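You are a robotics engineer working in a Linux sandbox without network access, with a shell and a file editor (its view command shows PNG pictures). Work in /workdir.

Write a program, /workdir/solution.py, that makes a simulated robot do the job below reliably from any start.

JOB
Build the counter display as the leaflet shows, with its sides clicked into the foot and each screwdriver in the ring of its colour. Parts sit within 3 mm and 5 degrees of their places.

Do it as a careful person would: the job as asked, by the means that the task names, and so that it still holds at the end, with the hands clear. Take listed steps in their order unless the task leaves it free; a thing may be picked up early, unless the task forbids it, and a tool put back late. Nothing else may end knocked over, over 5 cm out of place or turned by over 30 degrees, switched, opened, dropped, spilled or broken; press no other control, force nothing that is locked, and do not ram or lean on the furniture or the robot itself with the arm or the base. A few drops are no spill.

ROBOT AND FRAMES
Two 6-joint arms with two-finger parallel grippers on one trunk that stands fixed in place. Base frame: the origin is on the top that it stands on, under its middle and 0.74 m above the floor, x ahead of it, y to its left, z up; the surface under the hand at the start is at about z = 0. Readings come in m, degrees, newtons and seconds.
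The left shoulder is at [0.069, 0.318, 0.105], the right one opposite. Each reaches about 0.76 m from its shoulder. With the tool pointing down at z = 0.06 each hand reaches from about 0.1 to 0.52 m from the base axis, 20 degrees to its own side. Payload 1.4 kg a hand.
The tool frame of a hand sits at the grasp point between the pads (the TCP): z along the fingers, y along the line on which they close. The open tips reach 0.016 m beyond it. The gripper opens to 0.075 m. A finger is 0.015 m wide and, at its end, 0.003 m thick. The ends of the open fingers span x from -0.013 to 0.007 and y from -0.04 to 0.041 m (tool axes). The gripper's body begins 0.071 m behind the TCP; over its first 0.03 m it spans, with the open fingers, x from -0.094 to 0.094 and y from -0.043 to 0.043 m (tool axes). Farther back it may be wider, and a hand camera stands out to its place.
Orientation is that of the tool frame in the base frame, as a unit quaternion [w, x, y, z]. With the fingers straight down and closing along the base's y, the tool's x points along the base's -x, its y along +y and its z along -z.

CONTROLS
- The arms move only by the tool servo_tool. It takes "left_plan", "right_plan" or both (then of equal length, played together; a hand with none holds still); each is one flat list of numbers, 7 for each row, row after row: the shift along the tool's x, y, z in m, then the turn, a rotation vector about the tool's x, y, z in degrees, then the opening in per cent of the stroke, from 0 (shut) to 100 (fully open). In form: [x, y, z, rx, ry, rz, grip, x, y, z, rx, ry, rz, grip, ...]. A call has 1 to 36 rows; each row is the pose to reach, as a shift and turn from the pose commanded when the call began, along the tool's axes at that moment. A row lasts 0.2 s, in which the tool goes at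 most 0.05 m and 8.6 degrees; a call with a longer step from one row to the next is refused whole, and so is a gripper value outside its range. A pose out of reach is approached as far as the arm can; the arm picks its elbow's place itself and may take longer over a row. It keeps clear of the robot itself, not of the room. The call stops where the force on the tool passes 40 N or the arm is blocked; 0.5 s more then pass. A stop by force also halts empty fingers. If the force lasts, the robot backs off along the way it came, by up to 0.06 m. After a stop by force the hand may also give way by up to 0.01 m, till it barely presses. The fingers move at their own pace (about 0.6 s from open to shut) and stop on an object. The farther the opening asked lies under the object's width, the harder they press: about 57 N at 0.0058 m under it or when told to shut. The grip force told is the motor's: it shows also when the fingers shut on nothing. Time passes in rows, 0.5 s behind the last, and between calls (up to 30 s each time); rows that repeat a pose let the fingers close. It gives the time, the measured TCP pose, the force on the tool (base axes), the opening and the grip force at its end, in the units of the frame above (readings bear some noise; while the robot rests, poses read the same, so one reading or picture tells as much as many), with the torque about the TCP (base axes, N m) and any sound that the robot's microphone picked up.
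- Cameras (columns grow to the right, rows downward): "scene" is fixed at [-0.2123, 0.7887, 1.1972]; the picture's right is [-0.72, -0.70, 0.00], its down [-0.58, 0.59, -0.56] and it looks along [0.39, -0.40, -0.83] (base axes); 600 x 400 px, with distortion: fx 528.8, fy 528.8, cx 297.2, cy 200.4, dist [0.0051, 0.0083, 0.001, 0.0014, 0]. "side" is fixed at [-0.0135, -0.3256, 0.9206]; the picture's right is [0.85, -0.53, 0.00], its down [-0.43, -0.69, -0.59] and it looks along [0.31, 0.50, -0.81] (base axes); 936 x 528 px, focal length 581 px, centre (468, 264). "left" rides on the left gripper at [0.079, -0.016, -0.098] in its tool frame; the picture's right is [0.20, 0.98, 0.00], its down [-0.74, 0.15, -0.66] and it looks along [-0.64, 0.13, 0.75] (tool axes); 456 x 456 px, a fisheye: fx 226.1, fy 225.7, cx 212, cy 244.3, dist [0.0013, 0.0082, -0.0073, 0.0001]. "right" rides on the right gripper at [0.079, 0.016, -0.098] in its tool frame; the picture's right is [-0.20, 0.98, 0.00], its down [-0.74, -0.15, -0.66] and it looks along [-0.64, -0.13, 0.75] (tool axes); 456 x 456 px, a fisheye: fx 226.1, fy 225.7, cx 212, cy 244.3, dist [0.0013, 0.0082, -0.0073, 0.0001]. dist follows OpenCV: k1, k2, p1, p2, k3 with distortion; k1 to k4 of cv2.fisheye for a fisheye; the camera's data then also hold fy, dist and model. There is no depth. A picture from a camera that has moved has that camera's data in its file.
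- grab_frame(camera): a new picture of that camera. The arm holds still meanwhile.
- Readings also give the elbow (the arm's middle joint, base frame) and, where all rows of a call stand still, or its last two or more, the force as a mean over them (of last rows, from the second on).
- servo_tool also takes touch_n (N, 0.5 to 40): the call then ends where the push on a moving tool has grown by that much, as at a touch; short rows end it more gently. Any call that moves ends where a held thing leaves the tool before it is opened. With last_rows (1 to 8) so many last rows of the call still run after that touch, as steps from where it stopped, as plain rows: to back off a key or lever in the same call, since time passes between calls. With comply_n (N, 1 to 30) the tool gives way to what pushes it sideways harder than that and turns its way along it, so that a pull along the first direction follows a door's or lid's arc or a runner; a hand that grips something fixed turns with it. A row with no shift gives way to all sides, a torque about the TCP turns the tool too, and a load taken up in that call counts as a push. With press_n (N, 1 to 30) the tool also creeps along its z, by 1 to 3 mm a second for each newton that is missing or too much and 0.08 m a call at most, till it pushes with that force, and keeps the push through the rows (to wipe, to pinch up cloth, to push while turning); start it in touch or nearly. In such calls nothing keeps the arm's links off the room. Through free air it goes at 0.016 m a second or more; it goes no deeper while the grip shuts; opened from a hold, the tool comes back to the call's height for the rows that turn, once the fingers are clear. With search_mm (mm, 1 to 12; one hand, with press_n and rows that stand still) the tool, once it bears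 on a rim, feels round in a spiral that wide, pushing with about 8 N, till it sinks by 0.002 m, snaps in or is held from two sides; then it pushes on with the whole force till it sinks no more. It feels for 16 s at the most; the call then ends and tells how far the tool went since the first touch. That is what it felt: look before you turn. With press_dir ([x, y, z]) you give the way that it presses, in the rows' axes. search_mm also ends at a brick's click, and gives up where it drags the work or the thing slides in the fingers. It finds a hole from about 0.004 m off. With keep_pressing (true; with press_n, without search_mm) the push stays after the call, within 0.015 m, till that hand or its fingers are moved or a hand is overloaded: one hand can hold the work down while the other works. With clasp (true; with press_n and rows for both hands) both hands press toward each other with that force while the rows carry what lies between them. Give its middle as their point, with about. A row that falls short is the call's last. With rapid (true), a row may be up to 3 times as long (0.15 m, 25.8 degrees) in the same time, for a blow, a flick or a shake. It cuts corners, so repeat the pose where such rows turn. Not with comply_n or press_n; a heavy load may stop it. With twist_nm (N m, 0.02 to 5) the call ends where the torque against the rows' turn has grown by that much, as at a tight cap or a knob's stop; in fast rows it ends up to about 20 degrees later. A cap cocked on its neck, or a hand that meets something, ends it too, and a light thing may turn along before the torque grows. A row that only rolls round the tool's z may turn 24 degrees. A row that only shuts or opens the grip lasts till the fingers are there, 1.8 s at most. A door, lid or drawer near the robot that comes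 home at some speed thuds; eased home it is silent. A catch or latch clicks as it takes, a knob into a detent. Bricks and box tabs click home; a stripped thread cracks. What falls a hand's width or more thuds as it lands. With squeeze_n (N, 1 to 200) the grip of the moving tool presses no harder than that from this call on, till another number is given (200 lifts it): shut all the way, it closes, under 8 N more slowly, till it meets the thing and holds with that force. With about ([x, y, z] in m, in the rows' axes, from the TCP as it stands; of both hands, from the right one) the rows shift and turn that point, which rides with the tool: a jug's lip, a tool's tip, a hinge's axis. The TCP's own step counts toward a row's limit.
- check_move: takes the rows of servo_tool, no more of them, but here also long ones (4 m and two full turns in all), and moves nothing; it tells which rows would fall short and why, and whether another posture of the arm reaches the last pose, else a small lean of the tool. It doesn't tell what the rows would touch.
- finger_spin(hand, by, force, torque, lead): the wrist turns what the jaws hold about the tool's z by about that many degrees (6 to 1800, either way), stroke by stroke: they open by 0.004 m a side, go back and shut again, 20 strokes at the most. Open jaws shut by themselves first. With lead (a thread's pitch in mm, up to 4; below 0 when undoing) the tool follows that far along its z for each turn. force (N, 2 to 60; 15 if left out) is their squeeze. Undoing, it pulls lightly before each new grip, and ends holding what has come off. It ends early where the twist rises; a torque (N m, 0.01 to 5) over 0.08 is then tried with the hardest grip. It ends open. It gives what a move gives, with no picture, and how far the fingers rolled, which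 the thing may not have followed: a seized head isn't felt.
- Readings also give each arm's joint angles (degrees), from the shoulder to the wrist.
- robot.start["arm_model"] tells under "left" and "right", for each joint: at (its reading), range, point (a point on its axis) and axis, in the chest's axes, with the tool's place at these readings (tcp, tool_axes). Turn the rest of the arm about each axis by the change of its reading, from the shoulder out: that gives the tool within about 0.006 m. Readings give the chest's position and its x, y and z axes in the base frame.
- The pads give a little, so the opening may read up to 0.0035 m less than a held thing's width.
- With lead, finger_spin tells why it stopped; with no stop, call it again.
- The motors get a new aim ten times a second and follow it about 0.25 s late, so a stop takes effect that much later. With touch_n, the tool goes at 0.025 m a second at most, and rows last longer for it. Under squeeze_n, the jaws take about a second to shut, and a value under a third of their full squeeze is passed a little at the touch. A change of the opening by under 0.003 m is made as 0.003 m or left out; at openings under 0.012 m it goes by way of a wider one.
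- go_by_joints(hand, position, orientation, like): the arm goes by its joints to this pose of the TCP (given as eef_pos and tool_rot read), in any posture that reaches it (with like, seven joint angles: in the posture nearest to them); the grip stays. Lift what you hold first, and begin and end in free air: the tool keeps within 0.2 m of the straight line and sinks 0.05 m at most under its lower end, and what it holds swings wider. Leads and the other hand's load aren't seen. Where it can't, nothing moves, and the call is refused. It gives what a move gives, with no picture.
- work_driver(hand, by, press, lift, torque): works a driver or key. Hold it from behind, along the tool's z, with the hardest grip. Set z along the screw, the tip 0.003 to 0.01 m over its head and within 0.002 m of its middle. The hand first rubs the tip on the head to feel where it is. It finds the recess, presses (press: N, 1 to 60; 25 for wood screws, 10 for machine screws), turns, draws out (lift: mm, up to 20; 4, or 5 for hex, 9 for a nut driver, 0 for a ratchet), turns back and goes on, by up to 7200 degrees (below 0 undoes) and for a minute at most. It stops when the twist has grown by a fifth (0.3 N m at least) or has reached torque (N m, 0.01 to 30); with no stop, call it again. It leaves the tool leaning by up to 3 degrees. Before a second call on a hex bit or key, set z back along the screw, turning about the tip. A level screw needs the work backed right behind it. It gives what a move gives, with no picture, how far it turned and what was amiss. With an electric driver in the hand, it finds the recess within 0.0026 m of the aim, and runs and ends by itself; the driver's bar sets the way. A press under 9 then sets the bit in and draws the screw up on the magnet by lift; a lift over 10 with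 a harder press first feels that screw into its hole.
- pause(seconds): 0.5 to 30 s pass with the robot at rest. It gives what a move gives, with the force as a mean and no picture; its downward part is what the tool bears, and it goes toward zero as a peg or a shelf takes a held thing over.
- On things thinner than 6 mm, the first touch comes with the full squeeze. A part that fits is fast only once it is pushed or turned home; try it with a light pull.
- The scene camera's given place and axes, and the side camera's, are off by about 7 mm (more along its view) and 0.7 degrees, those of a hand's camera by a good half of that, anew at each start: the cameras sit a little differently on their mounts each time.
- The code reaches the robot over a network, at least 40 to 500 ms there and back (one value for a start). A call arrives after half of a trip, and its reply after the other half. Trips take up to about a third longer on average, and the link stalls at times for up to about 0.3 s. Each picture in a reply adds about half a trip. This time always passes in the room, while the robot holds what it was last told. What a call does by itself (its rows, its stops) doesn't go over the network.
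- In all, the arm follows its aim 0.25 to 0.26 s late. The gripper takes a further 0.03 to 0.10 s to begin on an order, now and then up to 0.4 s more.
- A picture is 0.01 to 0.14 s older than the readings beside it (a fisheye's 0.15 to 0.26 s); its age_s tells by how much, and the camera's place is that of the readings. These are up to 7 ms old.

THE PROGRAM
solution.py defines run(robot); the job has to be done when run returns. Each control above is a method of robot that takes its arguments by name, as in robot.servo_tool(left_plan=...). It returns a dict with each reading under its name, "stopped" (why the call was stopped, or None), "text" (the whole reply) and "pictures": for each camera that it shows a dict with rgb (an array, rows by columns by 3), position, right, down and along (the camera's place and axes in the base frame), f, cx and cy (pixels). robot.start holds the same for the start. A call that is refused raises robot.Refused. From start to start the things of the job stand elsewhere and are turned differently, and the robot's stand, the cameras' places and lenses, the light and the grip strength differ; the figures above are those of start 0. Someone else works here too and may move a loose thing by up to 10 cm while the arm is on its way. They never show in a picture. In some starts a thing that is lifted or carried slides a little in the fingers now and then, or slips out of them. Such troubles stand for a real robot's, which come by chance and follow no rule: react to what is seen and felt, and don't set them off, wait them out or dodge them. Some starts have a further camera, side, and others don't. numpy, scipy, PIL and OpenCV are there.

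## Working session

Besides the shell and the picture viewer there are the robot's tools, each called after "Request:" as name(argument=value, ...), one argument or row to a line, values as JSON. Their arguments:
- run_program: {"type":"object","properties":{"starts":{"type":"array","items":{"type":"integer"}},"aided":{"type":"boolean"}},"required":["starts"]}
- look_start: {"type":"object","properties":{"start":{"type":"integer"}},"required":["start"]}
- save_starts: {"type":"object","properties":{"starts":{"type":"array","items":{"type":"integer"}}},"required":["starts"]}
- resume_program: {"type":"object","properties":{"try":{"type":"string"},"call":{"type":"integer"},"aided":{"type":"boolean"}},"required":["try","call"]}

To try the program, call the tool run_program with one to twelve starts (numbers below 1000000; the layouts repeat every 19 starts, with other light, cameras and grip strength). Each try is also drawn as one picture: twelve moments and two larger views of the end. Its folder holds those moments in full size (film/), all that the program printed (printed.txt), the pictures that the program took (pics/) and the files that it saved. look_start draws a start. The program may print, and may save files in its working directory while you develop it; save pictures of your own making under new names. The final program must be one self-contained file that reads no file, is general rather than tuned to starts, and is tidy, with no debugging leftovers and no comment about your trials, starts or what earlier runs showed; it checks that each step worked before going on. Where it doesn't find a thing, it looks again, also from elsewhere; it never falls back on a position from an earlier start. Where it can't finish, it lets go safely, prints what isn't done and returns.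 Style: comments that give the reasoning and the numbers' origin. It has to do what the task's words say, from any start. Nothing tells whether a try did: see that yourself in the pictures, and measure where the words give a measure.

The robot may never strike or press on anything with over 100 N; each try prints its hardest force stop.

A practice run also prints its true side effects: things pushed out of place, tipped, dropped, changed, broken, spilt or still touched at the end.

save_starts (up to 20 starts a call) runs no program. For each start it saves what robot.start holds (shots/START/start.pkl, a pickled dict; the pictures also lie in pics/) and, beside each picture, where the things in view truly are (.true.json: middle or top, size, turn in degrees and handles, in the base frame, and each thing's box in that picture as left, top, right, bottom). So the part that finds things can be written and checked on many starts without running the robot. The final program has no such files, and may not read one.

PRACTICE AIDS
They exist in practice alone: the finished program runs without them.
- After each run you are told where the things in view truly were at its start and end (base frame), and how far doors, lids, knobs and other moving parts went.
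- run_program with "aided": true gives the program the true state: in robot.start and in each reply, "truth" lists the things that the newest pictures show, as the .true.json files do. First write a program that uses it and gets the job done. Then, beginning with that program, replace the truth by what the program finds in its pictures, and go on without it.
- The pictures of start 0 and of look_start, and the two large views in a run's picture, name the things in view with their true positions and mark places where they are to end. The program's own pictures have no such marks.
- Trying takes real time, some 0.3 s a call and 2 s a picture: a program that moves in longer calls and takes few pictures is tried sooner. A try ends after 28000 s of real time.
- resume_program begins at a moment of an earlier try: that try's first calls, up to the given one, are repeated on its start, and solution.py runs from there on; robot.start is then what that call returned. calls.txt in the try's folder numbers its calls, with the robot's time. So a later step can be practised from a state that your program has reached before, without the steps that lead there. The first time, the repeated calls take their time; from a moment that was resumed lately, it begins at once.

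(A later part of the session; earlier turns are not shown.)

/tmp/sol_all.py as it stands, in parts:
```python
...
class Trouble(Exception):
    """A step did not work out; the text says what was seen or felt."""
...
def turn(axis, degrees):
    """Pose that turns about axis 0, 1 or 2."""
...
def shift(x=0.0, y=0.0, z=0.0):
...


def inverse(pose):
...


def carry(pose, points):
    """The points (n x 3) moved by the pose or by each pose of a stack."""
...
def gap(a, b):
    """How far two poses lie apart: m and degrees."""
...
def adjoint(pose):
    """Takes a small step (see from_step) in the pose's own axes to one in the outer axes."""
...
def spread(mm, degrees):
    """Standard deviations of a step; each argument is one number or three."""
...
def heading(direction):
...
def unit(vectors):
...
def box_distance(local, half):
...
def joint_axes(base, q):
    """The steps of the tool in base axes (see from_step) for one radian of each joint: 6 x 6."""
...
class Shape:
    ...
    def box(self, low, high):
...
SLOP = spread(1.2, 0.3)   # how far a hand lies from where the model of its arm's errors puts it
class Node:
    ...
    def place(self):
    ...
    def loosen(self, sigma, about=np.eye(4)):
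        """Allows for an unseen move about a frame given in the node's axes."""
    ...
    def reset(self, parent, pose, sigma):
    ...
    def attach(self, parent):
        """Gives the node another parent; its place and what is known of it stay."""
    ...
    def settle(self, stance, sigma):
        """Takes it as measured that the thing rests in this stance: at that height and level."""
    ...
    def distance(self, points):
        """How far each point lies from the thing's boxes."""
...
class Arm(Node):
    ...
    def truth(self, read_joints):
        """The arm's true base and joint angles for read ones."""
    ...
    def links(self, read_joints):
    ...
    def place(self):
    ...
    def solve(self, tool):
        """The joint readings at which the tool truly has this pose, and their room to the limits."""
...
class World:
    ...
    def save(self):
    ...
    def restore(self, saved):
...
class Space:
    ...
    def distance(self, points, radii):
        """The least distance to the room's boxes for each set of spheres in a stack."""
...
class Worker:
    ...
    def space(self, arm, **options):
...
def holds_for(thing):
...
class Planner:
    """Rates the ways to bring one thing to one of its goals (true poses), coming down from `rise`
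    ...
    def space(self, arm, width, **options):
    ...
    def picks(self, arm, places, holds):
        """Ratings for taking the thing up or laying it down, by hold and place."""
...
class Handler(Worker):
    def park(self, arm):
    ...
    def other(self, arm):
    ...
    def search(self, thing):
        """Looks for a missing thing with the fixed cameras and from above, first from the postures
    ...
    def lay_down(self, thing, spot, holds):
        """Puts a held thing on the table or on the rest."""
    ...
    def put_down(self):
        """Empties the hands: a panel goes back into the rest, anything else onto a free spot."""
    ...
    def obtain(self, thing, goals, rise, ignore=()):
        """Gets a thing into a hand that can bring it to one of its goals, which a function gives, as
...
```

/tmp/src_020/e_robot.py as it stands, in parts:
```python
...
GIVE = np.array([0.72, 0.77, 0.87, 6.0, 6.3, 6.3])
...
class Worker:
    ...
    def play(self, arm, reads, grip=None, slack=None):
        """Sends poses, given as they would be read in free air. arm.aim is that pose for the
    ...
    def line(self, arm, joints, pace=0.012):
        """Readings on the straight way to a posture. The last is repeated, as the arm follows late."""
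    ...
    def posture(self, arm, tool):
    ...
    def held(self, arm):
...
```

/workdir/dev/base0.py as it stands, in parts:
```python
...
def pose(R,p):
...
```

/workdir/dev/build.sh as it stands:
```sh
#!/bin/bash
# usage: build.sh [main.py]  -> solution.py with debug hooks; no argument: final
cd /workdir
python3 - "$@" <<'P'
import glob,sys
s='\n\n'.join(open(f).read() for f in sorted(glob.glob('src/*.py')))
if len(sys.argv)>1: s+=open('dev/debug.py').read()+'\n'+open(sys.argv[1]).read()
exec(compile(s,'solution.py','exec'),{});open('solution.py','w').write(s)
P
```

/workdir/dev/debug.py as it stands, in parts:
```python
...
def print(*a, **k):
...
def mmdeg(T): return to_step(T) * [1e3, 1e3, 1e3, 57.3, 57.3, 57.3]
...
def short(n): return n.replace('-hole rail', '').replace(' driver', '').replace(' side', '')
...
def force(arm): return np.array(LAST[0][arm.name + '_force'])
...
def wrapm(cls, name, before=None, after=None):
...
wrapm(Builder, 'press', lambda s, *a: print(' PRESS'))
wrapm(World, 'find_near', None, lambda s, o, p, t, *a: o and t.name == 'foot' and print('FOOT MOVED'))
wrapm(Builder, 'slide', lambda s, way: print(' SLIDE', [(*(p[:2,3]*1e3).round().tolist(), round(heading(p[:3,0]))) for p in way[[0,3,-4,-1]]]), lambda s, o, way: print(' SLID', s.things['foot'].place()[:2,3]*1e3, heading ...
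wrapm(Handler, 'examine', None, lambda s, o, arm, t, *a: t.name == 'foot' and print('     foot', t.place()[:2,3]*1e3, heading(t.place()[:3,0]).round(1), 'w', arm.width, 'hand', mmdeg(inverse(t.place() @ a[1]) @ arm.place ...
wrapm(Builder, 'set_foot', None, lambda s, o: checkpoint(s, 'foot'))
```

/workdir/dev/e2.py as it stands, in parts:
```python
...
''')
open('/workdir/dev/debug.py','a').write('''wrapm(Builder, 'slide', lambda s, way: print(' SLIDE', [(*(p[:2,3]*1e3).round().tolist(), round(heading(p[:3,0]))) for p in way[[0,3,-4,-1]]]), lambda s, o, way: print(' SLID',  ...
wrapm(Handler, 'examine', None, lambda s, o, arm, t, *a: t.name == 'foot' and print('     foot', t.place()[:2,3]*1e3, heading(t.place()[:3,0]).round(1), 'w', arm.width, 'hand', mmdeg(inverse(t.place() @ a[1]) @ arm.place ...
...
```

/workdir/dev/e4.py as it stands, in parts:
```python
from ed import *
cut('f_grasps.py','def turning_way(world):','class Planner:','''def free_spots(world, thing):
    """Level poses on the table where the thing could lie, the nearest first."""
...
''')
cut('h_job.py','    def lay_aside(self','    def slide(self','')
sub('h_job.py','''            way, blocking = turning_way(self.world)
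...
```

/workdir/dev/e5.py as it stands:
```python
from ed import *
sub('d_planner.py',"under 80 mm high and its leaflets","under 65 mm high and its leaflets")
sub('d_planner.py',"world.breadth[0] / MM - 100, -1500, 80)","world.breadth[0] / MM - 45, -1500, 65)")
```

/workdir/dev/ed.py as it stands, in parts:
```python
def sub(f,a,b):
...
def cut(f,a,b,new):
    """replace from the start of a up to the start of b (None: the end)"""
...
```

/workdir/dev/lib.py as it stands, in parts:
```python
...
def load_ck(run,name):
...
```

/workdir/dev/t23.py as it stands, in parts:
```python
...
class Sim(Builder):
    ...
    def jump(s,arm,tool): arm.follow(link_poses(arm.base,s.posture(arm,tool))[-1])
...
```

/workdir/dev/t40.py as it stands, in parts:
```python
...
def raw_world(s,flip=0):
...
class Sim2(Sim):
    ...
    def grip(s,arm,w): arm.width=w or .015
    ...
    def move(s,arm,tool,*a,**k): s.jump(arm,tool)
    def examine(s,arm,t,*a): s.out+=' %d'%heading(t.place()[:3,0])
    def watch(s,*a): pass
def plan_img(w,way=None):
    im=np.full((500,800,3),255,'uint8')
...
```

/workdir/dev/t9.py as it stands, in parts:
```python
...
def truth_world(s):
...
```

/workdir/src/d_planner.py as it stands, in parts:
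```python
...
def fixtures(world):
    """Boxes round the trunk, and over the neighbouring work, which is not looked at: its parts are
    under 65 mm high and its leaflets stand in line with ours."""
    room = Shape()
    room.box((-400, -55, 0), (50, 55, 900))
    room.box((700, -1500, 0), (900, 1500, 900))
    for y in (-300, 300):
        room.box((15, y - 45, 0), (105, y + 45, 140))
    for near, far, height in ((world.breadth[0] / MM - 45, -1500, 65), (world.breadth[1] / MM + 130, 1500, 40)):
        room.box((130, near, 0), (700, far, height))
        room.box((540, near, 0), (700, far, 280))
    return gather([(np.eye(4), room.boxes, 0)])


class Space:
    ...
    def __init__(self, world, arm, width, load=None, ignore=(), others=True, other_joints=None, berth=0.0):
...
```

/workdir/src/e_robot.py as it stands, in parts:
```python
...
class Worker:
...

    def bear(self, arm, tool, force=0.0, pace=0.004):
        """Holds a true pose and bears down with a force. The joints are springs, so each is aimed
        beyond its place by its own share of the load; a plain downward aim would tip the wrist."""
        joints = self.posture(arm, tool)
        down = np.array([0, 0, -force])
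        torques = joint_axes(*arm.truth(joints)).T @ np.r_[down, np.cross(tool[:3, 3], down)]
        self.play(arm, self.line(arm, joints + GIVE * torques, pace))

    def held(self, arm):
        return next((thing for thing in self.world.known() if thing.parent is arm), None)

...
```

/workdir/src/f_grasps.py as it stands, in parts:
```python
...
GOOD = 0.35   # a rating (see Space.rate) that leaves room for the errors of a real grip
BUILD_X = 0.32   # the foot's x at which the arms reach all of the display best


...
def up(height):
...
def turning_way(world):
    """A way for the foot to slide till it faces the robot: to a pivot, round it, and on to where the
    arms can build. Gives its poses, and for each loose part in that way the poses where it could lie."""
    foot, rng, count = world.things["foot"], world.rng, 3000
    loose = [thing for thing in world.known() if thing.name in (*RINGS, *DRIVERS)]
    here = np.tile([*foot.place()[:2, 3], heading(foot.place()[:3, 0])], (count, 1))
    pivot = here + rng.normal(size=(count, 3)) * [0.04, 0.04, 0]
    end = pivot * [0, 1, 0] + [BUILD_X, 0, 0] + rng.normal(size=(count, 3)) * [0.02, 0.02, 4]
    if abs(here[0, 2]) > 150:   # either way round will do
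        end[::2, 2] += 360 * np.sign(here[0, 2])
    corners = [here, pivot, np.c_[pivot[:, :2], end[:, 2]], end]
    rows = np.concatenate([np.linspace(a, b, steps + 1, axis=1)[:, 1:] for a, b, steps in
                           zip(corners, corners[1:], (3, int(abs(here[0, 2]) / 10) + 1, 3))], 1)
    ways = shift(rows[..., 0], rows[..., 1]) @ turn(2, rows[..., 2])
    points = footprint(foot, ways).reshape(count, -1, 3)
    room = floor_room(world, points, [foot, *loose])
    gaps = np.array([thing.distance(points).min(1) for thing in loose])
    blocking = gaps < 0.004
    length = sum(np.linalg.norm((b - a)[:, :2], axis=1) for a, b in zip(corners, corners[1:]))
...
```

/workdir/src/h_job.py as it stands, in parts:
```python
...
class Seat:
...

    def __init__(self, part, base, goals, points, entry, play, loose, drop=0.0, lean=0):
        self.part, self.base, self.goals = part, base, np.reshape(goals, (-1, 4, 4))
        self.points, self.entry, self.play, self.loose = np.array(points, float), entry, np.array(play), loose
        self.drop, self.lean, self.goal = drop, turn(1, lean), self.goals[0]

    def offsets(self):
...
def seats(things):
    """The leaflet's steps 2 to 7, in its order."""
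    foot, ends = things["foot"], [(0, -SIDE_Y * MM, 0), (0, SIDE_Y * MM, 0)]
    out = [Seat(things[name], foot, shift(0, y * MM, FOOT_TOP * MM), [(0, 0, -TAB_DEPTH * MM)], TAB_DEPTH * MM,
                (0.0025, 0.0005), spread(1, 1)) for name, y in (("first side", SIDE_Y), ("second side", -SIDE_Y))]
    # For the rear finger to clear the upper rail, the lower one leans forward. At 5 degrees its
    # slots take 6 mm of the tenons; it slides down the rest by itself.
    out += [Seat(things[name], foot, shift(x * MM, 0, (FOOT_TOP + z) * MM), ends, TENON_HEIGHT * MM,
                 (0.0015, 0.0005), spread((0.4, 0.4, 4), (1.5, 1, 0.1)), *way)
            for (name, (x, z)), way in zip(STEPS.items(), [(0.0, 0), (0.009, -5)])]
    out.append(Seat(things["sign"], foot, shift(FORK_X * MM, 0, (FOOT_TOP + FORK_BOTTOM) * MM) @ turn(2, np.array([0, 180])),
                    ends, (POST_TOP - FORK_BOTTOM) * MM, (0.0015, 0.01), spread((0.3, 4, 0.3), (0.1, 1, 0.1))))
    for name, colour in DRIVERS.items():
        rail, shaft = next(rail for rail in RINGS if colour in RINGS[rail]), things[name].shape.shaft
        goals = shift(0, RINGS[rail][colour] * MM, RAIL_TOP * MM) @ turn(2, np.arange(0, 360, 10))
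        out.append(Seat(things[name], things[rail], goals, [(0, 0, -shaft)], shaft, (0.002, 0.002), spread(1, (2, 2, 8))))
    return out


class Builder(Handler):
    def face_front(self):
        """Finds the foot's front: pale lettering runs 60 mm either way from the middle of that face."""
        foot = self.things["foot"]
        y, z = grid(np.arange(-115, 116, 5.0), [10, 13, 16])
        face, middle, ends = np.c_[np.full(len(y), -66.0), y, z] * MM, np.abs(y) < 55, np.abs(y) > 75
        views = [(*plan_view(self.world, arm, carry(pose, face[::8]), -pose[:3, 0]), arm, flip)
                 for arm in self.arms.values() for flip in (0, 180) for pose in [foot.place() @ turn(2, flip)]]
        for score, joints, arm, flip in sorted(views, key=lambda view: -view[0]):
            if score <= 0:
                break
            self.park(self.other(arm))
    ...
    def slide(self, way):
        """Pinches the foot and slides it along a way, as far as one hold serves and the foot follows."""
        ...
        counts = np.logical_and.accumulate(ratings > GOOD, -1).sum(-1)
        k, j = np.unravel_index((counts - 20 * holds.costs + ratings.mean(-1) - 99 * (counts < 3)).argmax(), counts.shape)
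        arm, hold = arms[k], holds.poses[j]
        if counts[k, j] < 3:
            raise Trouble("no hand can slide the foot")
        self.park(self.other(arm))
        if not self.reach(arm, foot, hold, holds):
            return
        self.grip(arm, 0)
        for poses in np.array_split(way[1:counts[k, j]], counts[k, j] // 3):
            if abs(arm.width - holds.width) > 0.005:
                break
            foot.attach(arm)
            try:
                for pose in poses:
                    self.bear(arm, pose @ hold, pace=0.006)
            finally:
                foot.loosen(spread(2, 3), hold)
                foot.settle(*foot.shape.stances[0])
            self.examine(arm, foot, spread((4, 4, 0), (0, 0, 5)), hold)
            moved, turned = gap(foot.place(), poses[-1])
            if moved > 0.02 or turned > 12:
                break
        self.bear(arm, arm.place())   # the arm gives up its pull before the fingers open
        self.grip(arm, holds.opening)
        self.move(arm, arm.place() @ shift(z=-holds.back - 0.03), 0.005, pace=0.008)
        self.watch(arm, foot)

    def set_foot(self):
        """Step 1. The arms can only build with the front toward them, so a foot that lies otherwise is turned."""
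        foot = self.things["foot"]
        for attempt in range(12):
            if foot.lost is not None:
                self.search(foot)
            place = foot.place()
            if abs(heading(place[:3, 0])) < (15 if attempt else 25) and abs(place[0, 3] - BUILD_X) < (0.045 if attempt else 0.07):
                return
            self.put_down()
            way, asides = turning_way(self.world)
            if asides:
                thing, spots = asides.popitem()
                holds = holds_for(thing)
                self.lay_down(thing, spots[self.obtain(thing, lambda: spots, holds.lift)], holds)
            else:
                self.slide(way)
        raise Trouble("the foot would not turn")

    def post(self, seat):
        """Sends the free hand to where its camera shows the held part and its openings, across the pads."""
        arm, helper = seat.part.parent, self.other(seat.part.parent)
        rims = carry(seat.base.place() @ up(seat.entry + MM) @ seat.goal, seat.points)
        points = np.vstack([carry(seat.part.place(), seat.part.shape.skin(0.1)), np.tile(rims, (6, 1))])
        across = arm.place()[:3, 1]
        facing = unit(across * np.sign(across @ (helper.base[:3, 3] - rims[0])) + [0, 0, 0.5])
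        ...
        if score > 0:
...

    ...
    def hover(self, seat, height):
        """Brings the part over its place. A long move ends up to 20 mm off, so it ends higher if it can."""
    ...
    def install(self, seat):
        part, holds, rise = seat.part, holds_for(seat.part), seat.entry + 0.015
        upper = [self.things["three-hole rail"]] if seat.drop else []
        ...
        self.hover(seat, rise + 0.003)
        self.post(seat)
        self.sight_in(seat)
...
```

```bash
cd /workdir/dev; cat > t46.py <<'E'
from t40 import *
w=raw_world(18,180);th=w.things['orange driver'];a=w.arms['left'];p0=th.pose.copy()
holds=holds_for(th)
for yaw in (0,45,90,135,180,225,270,315):
  row=[]
  for x in (.12,.13,.14,.15,.16,.17):
    th.pose=shift(x,.285)@turn(2,yaw)@th.shape.stances[0][0]@shift(z=-.008)
    P=Planner.__new__(Planner);P.world,P.thing,P.holds=w.world,th,holds
    r=P.picks(a,th.place(),holds.poses)[:,0];k=r.argmax()
    tool=th.place()@holds.poses
    q,room=a.solve(tool);ok=room>2
    sp=P.space(a,holds.opening);links=a.links(q[ok]);parts=[carry(pose,s[:,:3]) for pose,s in zip(links[1:],sp.spheres)]
    own=(box_distance(carry(inverse(links[1]),parts[-1])-(0,0,.13),np.array((.035,.04,.15)))-sp.spheres[-1][:,3]).min(1)
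    fix=sp.distance(np.concatenate(parts,1),np.concatenate(sp.spheres)[:,3])
    row.append('%4.1f(n%d o%d f%d)'%(r.max(),ok.sum(),own.max(initial=-.099)*1e3,fix.max(initial=-.099)*1e3))
  print(yaw,*row)
E
python3 t46.py
```

```text
0 -0.0(n9 o-6 f-17) -0.2(n10 o-8 f-10) -0.2(n12 o-7 f-4) -0.0(n12 o-9 f-1) -0.1(n13 o-9 f3) -0.2(n15 o-3 f10)
45 -0.0(n19 o-5 f-24) -0.2(n25 o0 f-16) -0.1(n26 o7 f-6) -0.0(n27 o15 f3)  1.0(n26 o25 f13)  1.0(n28 o34 f23)
90 -0.1(n23 o1 f-10) -0.0(n23 o7 f0)  1.0(n27 o14 f9)  1.0(n28 o21 f18)  1.0(n33 o29 f26)  1.0(n33 o37 f30)
135 -0.1(n18 o-10 f7) -0.2(n19 o-3 f15)  0.4(n19 o3 f13)  0.0(n21 o11 f13)  1.0(n22 o18 f15)  1.0(n25 o25 f25)
180 -0.2(n18 o-2 f11)  0.4(n19 o4 f20)  0.7(n19 o11 f26)  0.9(n21 o18 f23)  1.0(n21 o25 f25)  1.0(n22 o32 f27)
225  0.9(n19 o18 f9)  1.0(n24 o23 f18)  1.0(n23 o30 f28)  1.0(n25 o38 f30)  1.0(n25 o45 f30)  1.0(n26 o52 f30)
270 -0.0(n24 o-1 f-14) -0.1(n25 o3 f-4) -0.1(n28 o8 f5)  0.3(n29 o14 f15)  1.0(n34 o22 f25)  1.0(n37 o30 f30)
315 -0.1(n15 o-12 f-24) -0.1(n14 o-8 f-16) -0.2(n16 o-3 f-6) -0.0(n17 o0 f2) -0.0(n22 o4 f10)  0.2(n23 o7 f20)
```

```bash
cd /workdir; python3 - <<'E'
import cv2,glob
f=sorted(glob.glob('runs/023_start18/film/*'));print(f)
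im=cv2.imread('runs/022_start18/pics/000_side.png');a=cv2.resize(im[110:250,330:470],None,fx=5,fy=5,interpolation=cv2.INTER_CUBIC)
im=cv2.imread(f[-1]);print(im.shape);b=cv2.resize(im[250:390,210:350],(700,700),interpolation=cv2.INTER_CUBIC)
import numpy as np;cv2.imwrite('v/a.png',np.hstack([a,b]))
E
```

```text
['runs/023_start18/film/00_0s.png', 'runs/023_start18/film/01_40s.png', 'runs/023_start18/film/02_120s.png', 'runs/023_start18/film/03_183s.png', 'runs/023_start18/film/04_280s.png', 'runs/023_start18/film/05_447s.png', 'runs/023_start18/film/06_634s.png', 'runs/023_start18/film/07_968s.png', 'runs/023_start18/film/08_1131s.png', 'runs/023_start18/film/09_1324s.png', 'runs/023_start18/film/10_1635s.png', 'runs/023_start18/film/11_1879s.png']
(400, 640, 3)
```

View /workdir/v/a.png

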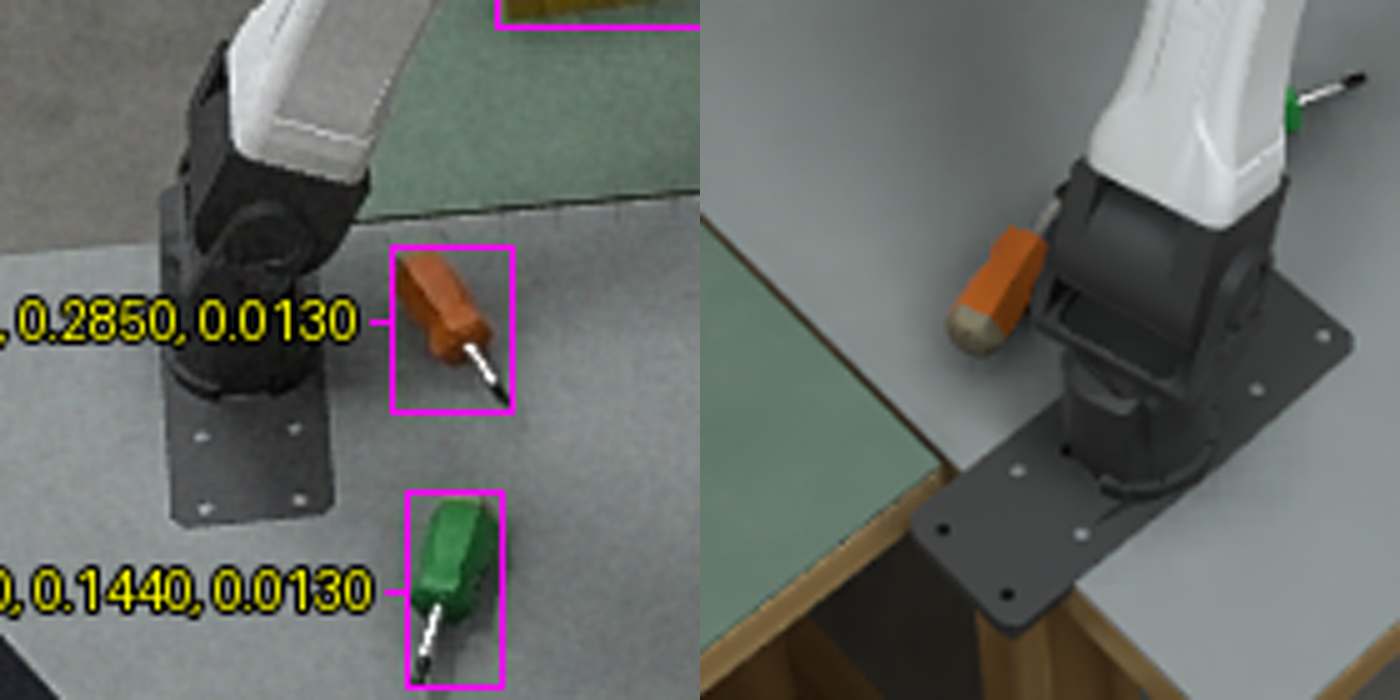

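```bash
cd /workdir/dev; cat > e6.py <<'E'
from ed import *
sub('d_planner.py',"        room.box((15, y - 45, 0), (105, y + 45, 140))\n","""        room.box((24, y - 100, 0), (96, y + 100, 8))
        room.box((25, y - 35, 0), (95, y + 35, 140))
""")
cut('e_robot.py','    def bear(self','    def held(self','''    def exert(self, arm, tool, wrench, pace):
        """Holds a true pose and exerts a force and a torque (about the base's origin). The joints
        are springs, so each is aimed beyond its place by its own share of the load; a plain aim
        along the force would tip the wrist."""
        joints = self.posture(arm, tool)
        self.play(arm, self.line(arm, joints + GIVE * (wrench @ joint_axes(*arm.truth(joints))), pace))

    def bear(self, arm, tool, force=0.0, pace=0.004):
        """Holds a true pose and bears down with a force."""
        down = np.array([0, 0, -force])
        self.exert(arm, tool, np.r_[down, np.cross(tool[:3, 3], down)], pace)

''')
sub('f_grasps.py',"BUILD_X = 0.32   # the foot's x at which the arms reach all of the display best\n",
 "BUILD_X, BUILD_HEADING = 0.33, -4   # the foot's x and heading at which the arms reach all of the display best\n")
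sub('f_grasps.py',"    end = pivot * [0, 1, 0] + [BUILD_X, 0, 0] + rng.normal(size=(count, 3)) * [0.02, 0.02, 4]\n",
 "    end = np.minimum(pivot, 0.38) * [0, 1, 0] + [BUILD_X, 0, BUILD_HEADING] + rng.normal(size=(count, 3)) * [0.012, 0.02, 2]\n")
sub('f_grasps.py',"    if abs(here[0, 2]) > 150:   # either way round will do\n        end[::2, 2] += 360 * np.sign(here[0, 2])\n","")
cut('h_job.py','        self.grip(arm, 0)\n        for poses in np.array_split','    def post(self','''        self.grip(arm, 0)
        for poses in np.array_split(way[1:counts[k, j]], counts[k, j] // 3):
            if abs(arm.width - holds.width) > 0.005:
                break
            foot.attach(arm)
            try:
                for pose in poses:
                    self.drag(arm, pose, hold)
                self.bear(arm, arm.place())
            finally:
                arm.loosen(2 * SLOP)   # what is left of the pull bends the arm
                foot.loosen(spread(2, 3), hold)
                foot.settle(*foot.shape.stances[0])
            self.examine(arm, foot, spread((4, 4, 0), (0, 0, 5)), hold)
            moved, turned = gap(foot.place(), poses[-1])
            if moved > 0.025 or turned > 15:
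                break
        self.grip(arm, holds.opening)
        self.move(arm, arm.place() @ shift(z=-holds.back - 0.03), 0.005, pace=0.008)
        self.watch(arm, foot)

    def drag(self, arm, pose, hold):
        """One step of a slide. Friction would bend the arm by 30 mm, so it is added to the aim: it
        acts against the step as if at 75 mm, the mean radius of the foot's underside. How strong it
        is, is learnt from how far the foot falls short."""
        def way_left():
            level = arm.place() @ inverse(hold)
            x, y = carry(inverse(pose), level[:3, 3])[:2]
            return -np.array([x, y, 0.075 * np.radians(heading((inverse(pose) @ level)[:3, 0]))])

        for _ in range(3):
            x, y, spin = direction = unit(way_left())
            self.exert(arm, pose @ hold, self.friction * np.array([x, y, 0, 0, 0, 0.075 * spin]) @ adjoint(inverse(pose)), 0.006)
            self.friction = np.clip(self.friction + 120 * way_left() @ direction, 1, 14)
            if np.linalg.norm(way_left()) < 0.006:
                break

    def outlook(self, remaining):
        """How well the arms reach the hardest of these seats, as the foot now lies."""
        before, ratings = self.world.save(), []
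        for seat in remaining:
            ratings.append(Planner(self.world, seat.part, seat.releases(), seat.rise, seat.ignore).wanted.max())
            seat.part.reset(seat.base, seat.goal, seat.loose)
        self.world.restore(before)
        return min(ratings)

    def set_foot(self):
        """Step 1. The arms can only build with the front roughly toward them and at a fair
        distance, so a foot that lies otherwise is slid there."""
        foot = self.things["foot"]
        for attempt in range(10):
            if foot.lost is not None:
                self.search(foot)
            if abs(heading(foot.place()[:3, 0])) < 25 and self.outlook(seats(self.things)) > 0.3:
                return
            self.put_down()
            way, asides = turning_way(self.world)
            if asides:
                thing, spots = asides.popitem()
                holds = holds_for(thing)
                self.lay_down(thing, spots[self.obtain(thing, lambda: spots, holds.lift)], holds)
            else:
                self.slide(way)
        raise Trouble("the foot would not slide to where the arms can build")

''')
sub('h_job.py',"class Builder(Handler):\n","class Builder(Handler):\n    friction = 4.0   # N, a first guess for sliding the foot\n\n")
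sub('h_job.py',"""    def __init__(self, part, base, goals, points, entry, play, loose, drop=0.0, lean=0):
""","""    def __init__(self, part, base, goals, points, entry, play, loose, drop=0.0, lean=0, ignore=()):
""")
sub('h_job.py',"""        self.drop, self.lean, self.goal = drop, turn(1, lean), self.goals[0]
""","""        self.drop, self.lean, self.ignore, self.goal = drop, turn(1, lean), ignore, self.goals[0]
        self.rise = entry + 0.015 - drop   # from so far over its release the part comes straight down

    def releases(self):
        return self.base.place() @ up(self.drop) @ self.goals @ self.lean
""")
sub('h_job.py',"[(0.0, 0), (0.009, -5)])]","""[(), (0.009, -5, [things["three-hole rail"]])])]""")
cut('h_job.py','        part, holds, rise = seat.part, holds_for','        self.post(seat)','''        part, holds = seat.part, holds_for(seat.part)
        seat.goal = seat.goals[self.obtain(part, seat.releases, seat.rise, seat.ignore)]
        arm, self.sounds = part.parent, ""
        self.park(self.other(arm))
        self.hover(seat, seat.entry + 0.018)
''')
sub('/workdir/dev/debug.py',"wrapm(Builder, 'set_foot'","""wrapm(Builder, 'drag', None, lambda s, o, arm, pose, hold: print('     drag', mmdeg(inverse(pose) @ arm.place() @ inverse(hold)).round(1), round(s.friction, 1), force(arm)))
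wrapm(Builder, 'outlook', None, lambda s, o, *a: print(' OUTLOOK', round(o, 2)))
wrapm(Builder, 'set_foot'""")
sub('/workdir/dev/debug.py',"o and t.name == 'foot' and print('FOOT MOVED')","o and t.name == 'foot' and print(' FOOT MOVED')")
sub('/workdir/dev/t40.py',"    def watch(s,*a): pass","    def watch(s,*a): pass\n    def exert(s,arm,tool,*a): s.jump(arm,tool)")
E
python3 e6.py && timeout 550 python3 t40.py 2 18 && cat > t47.py <<'E'
from t40 import *
for s in range(19):
    w=truth_world(s);w.__class__=Sim2;t0=time.time();F=w.things['foot'].place()
    print(s,F[:2,3],round(heading(F[:3,0])),'%.2f'%w.outlook(seats(w.things)),'%.1fs'%(time.time()-t0),[(np.linalg.norm(carry(w.things[n].place(),[0,0,.034])[:2]-[.06,.3])).round(3) for n in ('orange driver','green driver')])
E
python3 t47.py
```

```text
2 [0.28 0.29] 95.0
[] 4.815894365310669
 reach:l 85 55 25 -4 -4 [0.33 0.34] -4.11118400526405 10.30826210975647
 fir:l1.0(26,a13,e22) sec:l1.0(28,a10,e26) thr:l1.0(32,a37,e19) two:l1.0(32,a41,e26) sig:l>r1.0(19,a4,e12) yel:l0.7(32,a14,e29) blu:l0.5(27,a2,e33) red:l0.5(29,a3,e29) ora:l_l1.0(19,a9,e29) gre:l_l1.0(23,a6,e19)
18 [ 0.34 -0.04] -179.0
['three-hole rail'] 7.736274719238281
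r_ reach:r -178 -149 -120 -91 -61 reach:r -53 -27 -1 -1 [ 0.33 -0.05] -1.677330669789142 31.597365617752075
 fir:r1.0(29,a9,e27) sec:r1.0(27,a15,e27) thr:r0.4(23,a24,e18) two:l_r1.0(28,a32,e20) sig:r0.5(27,a24,e22) yel:r0.8(33,a11,e30) blu:l0.8(33,a24,e31) red:l~0.9(31,a24,e32) ora:l~_l1.0(21,a12,e22) gre:l1.0(22,a9,e14)
0 [0.33 0.16] 11 1.00 1.6s [np.float64(0.201), np.float64(0.183)]
1 [0.33 0.37] -6 1.00 1.5s [np.float64(0.444), np.float64(0.273)]
2 [0.3  0.33] 0 0.74 1.7s [np.float64(0.45), np.float64(0.333)]
3 [0.35 0.16] -5 1.00 1.5s [np.float64(0.242), np.float64(0.186)]
4 [0.34 0.36] 5 0.88 1.1s [np.float64(0.445), np.float64(0.327)]
5 [0.34 0.18] -3 1.00 1.5s [np.float64(0.189), np.float64(0.15)]
6 [0.36 0.34] 1 0.77 1.1s [np.float64(0.406), np.float64(0.209)]
7 [ 0.31 -0.06] 5 1.00 1.5s [np.float64(0.155), np.float64(0.19)]
8 [0.32 0.36] 7 0.79 1.0s [np.float64(0.456), np.float64(0.342)]
9 [ 0.31 -0.05] 8 1.00 1.7s [np.float64(0.114), np.float64(0.208)]
10 [0.29 0.17] 0 1.00 1.4s [np.float64(0.254), np.float64(0.159)]
11 [ 0.32 -0.05] 18 1.00 1.6s [np.float64(0.204), np.float64(0.148)]
12 [0.34 0.27] 8 1.00 1.4s [np.float64(0.296), np.float64(0.169)]
13 [0.33 0.25] 0 1.00 1.4s [np.float64(0.309), np.float64(0.199)]
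14 [0.35 0.12] -2 1.00 1.6s [np.float64(0.184), np.float64(0.157)]
15 [0.33 0.26] -5 0.62 1.7s [np.float64(0.349), np.float64(0.218)]
16 [0.35 0.34] -4 1.00 1.4s [np.float64(0.414), np.float64(0.311)]
17 [0.35 0.09] 2 1.00 2.0s [np.float64(0.128), np.float64(0.168)]
18 [ 0.34 -0.04] 1 1.00 1.5s [np.float64(0.085), np.float64(0.156)]
```

```bash
cd /workdir; dev/build.sh dev/x0.py && wc -l solution.py
```

```text
2353 solution.py
```

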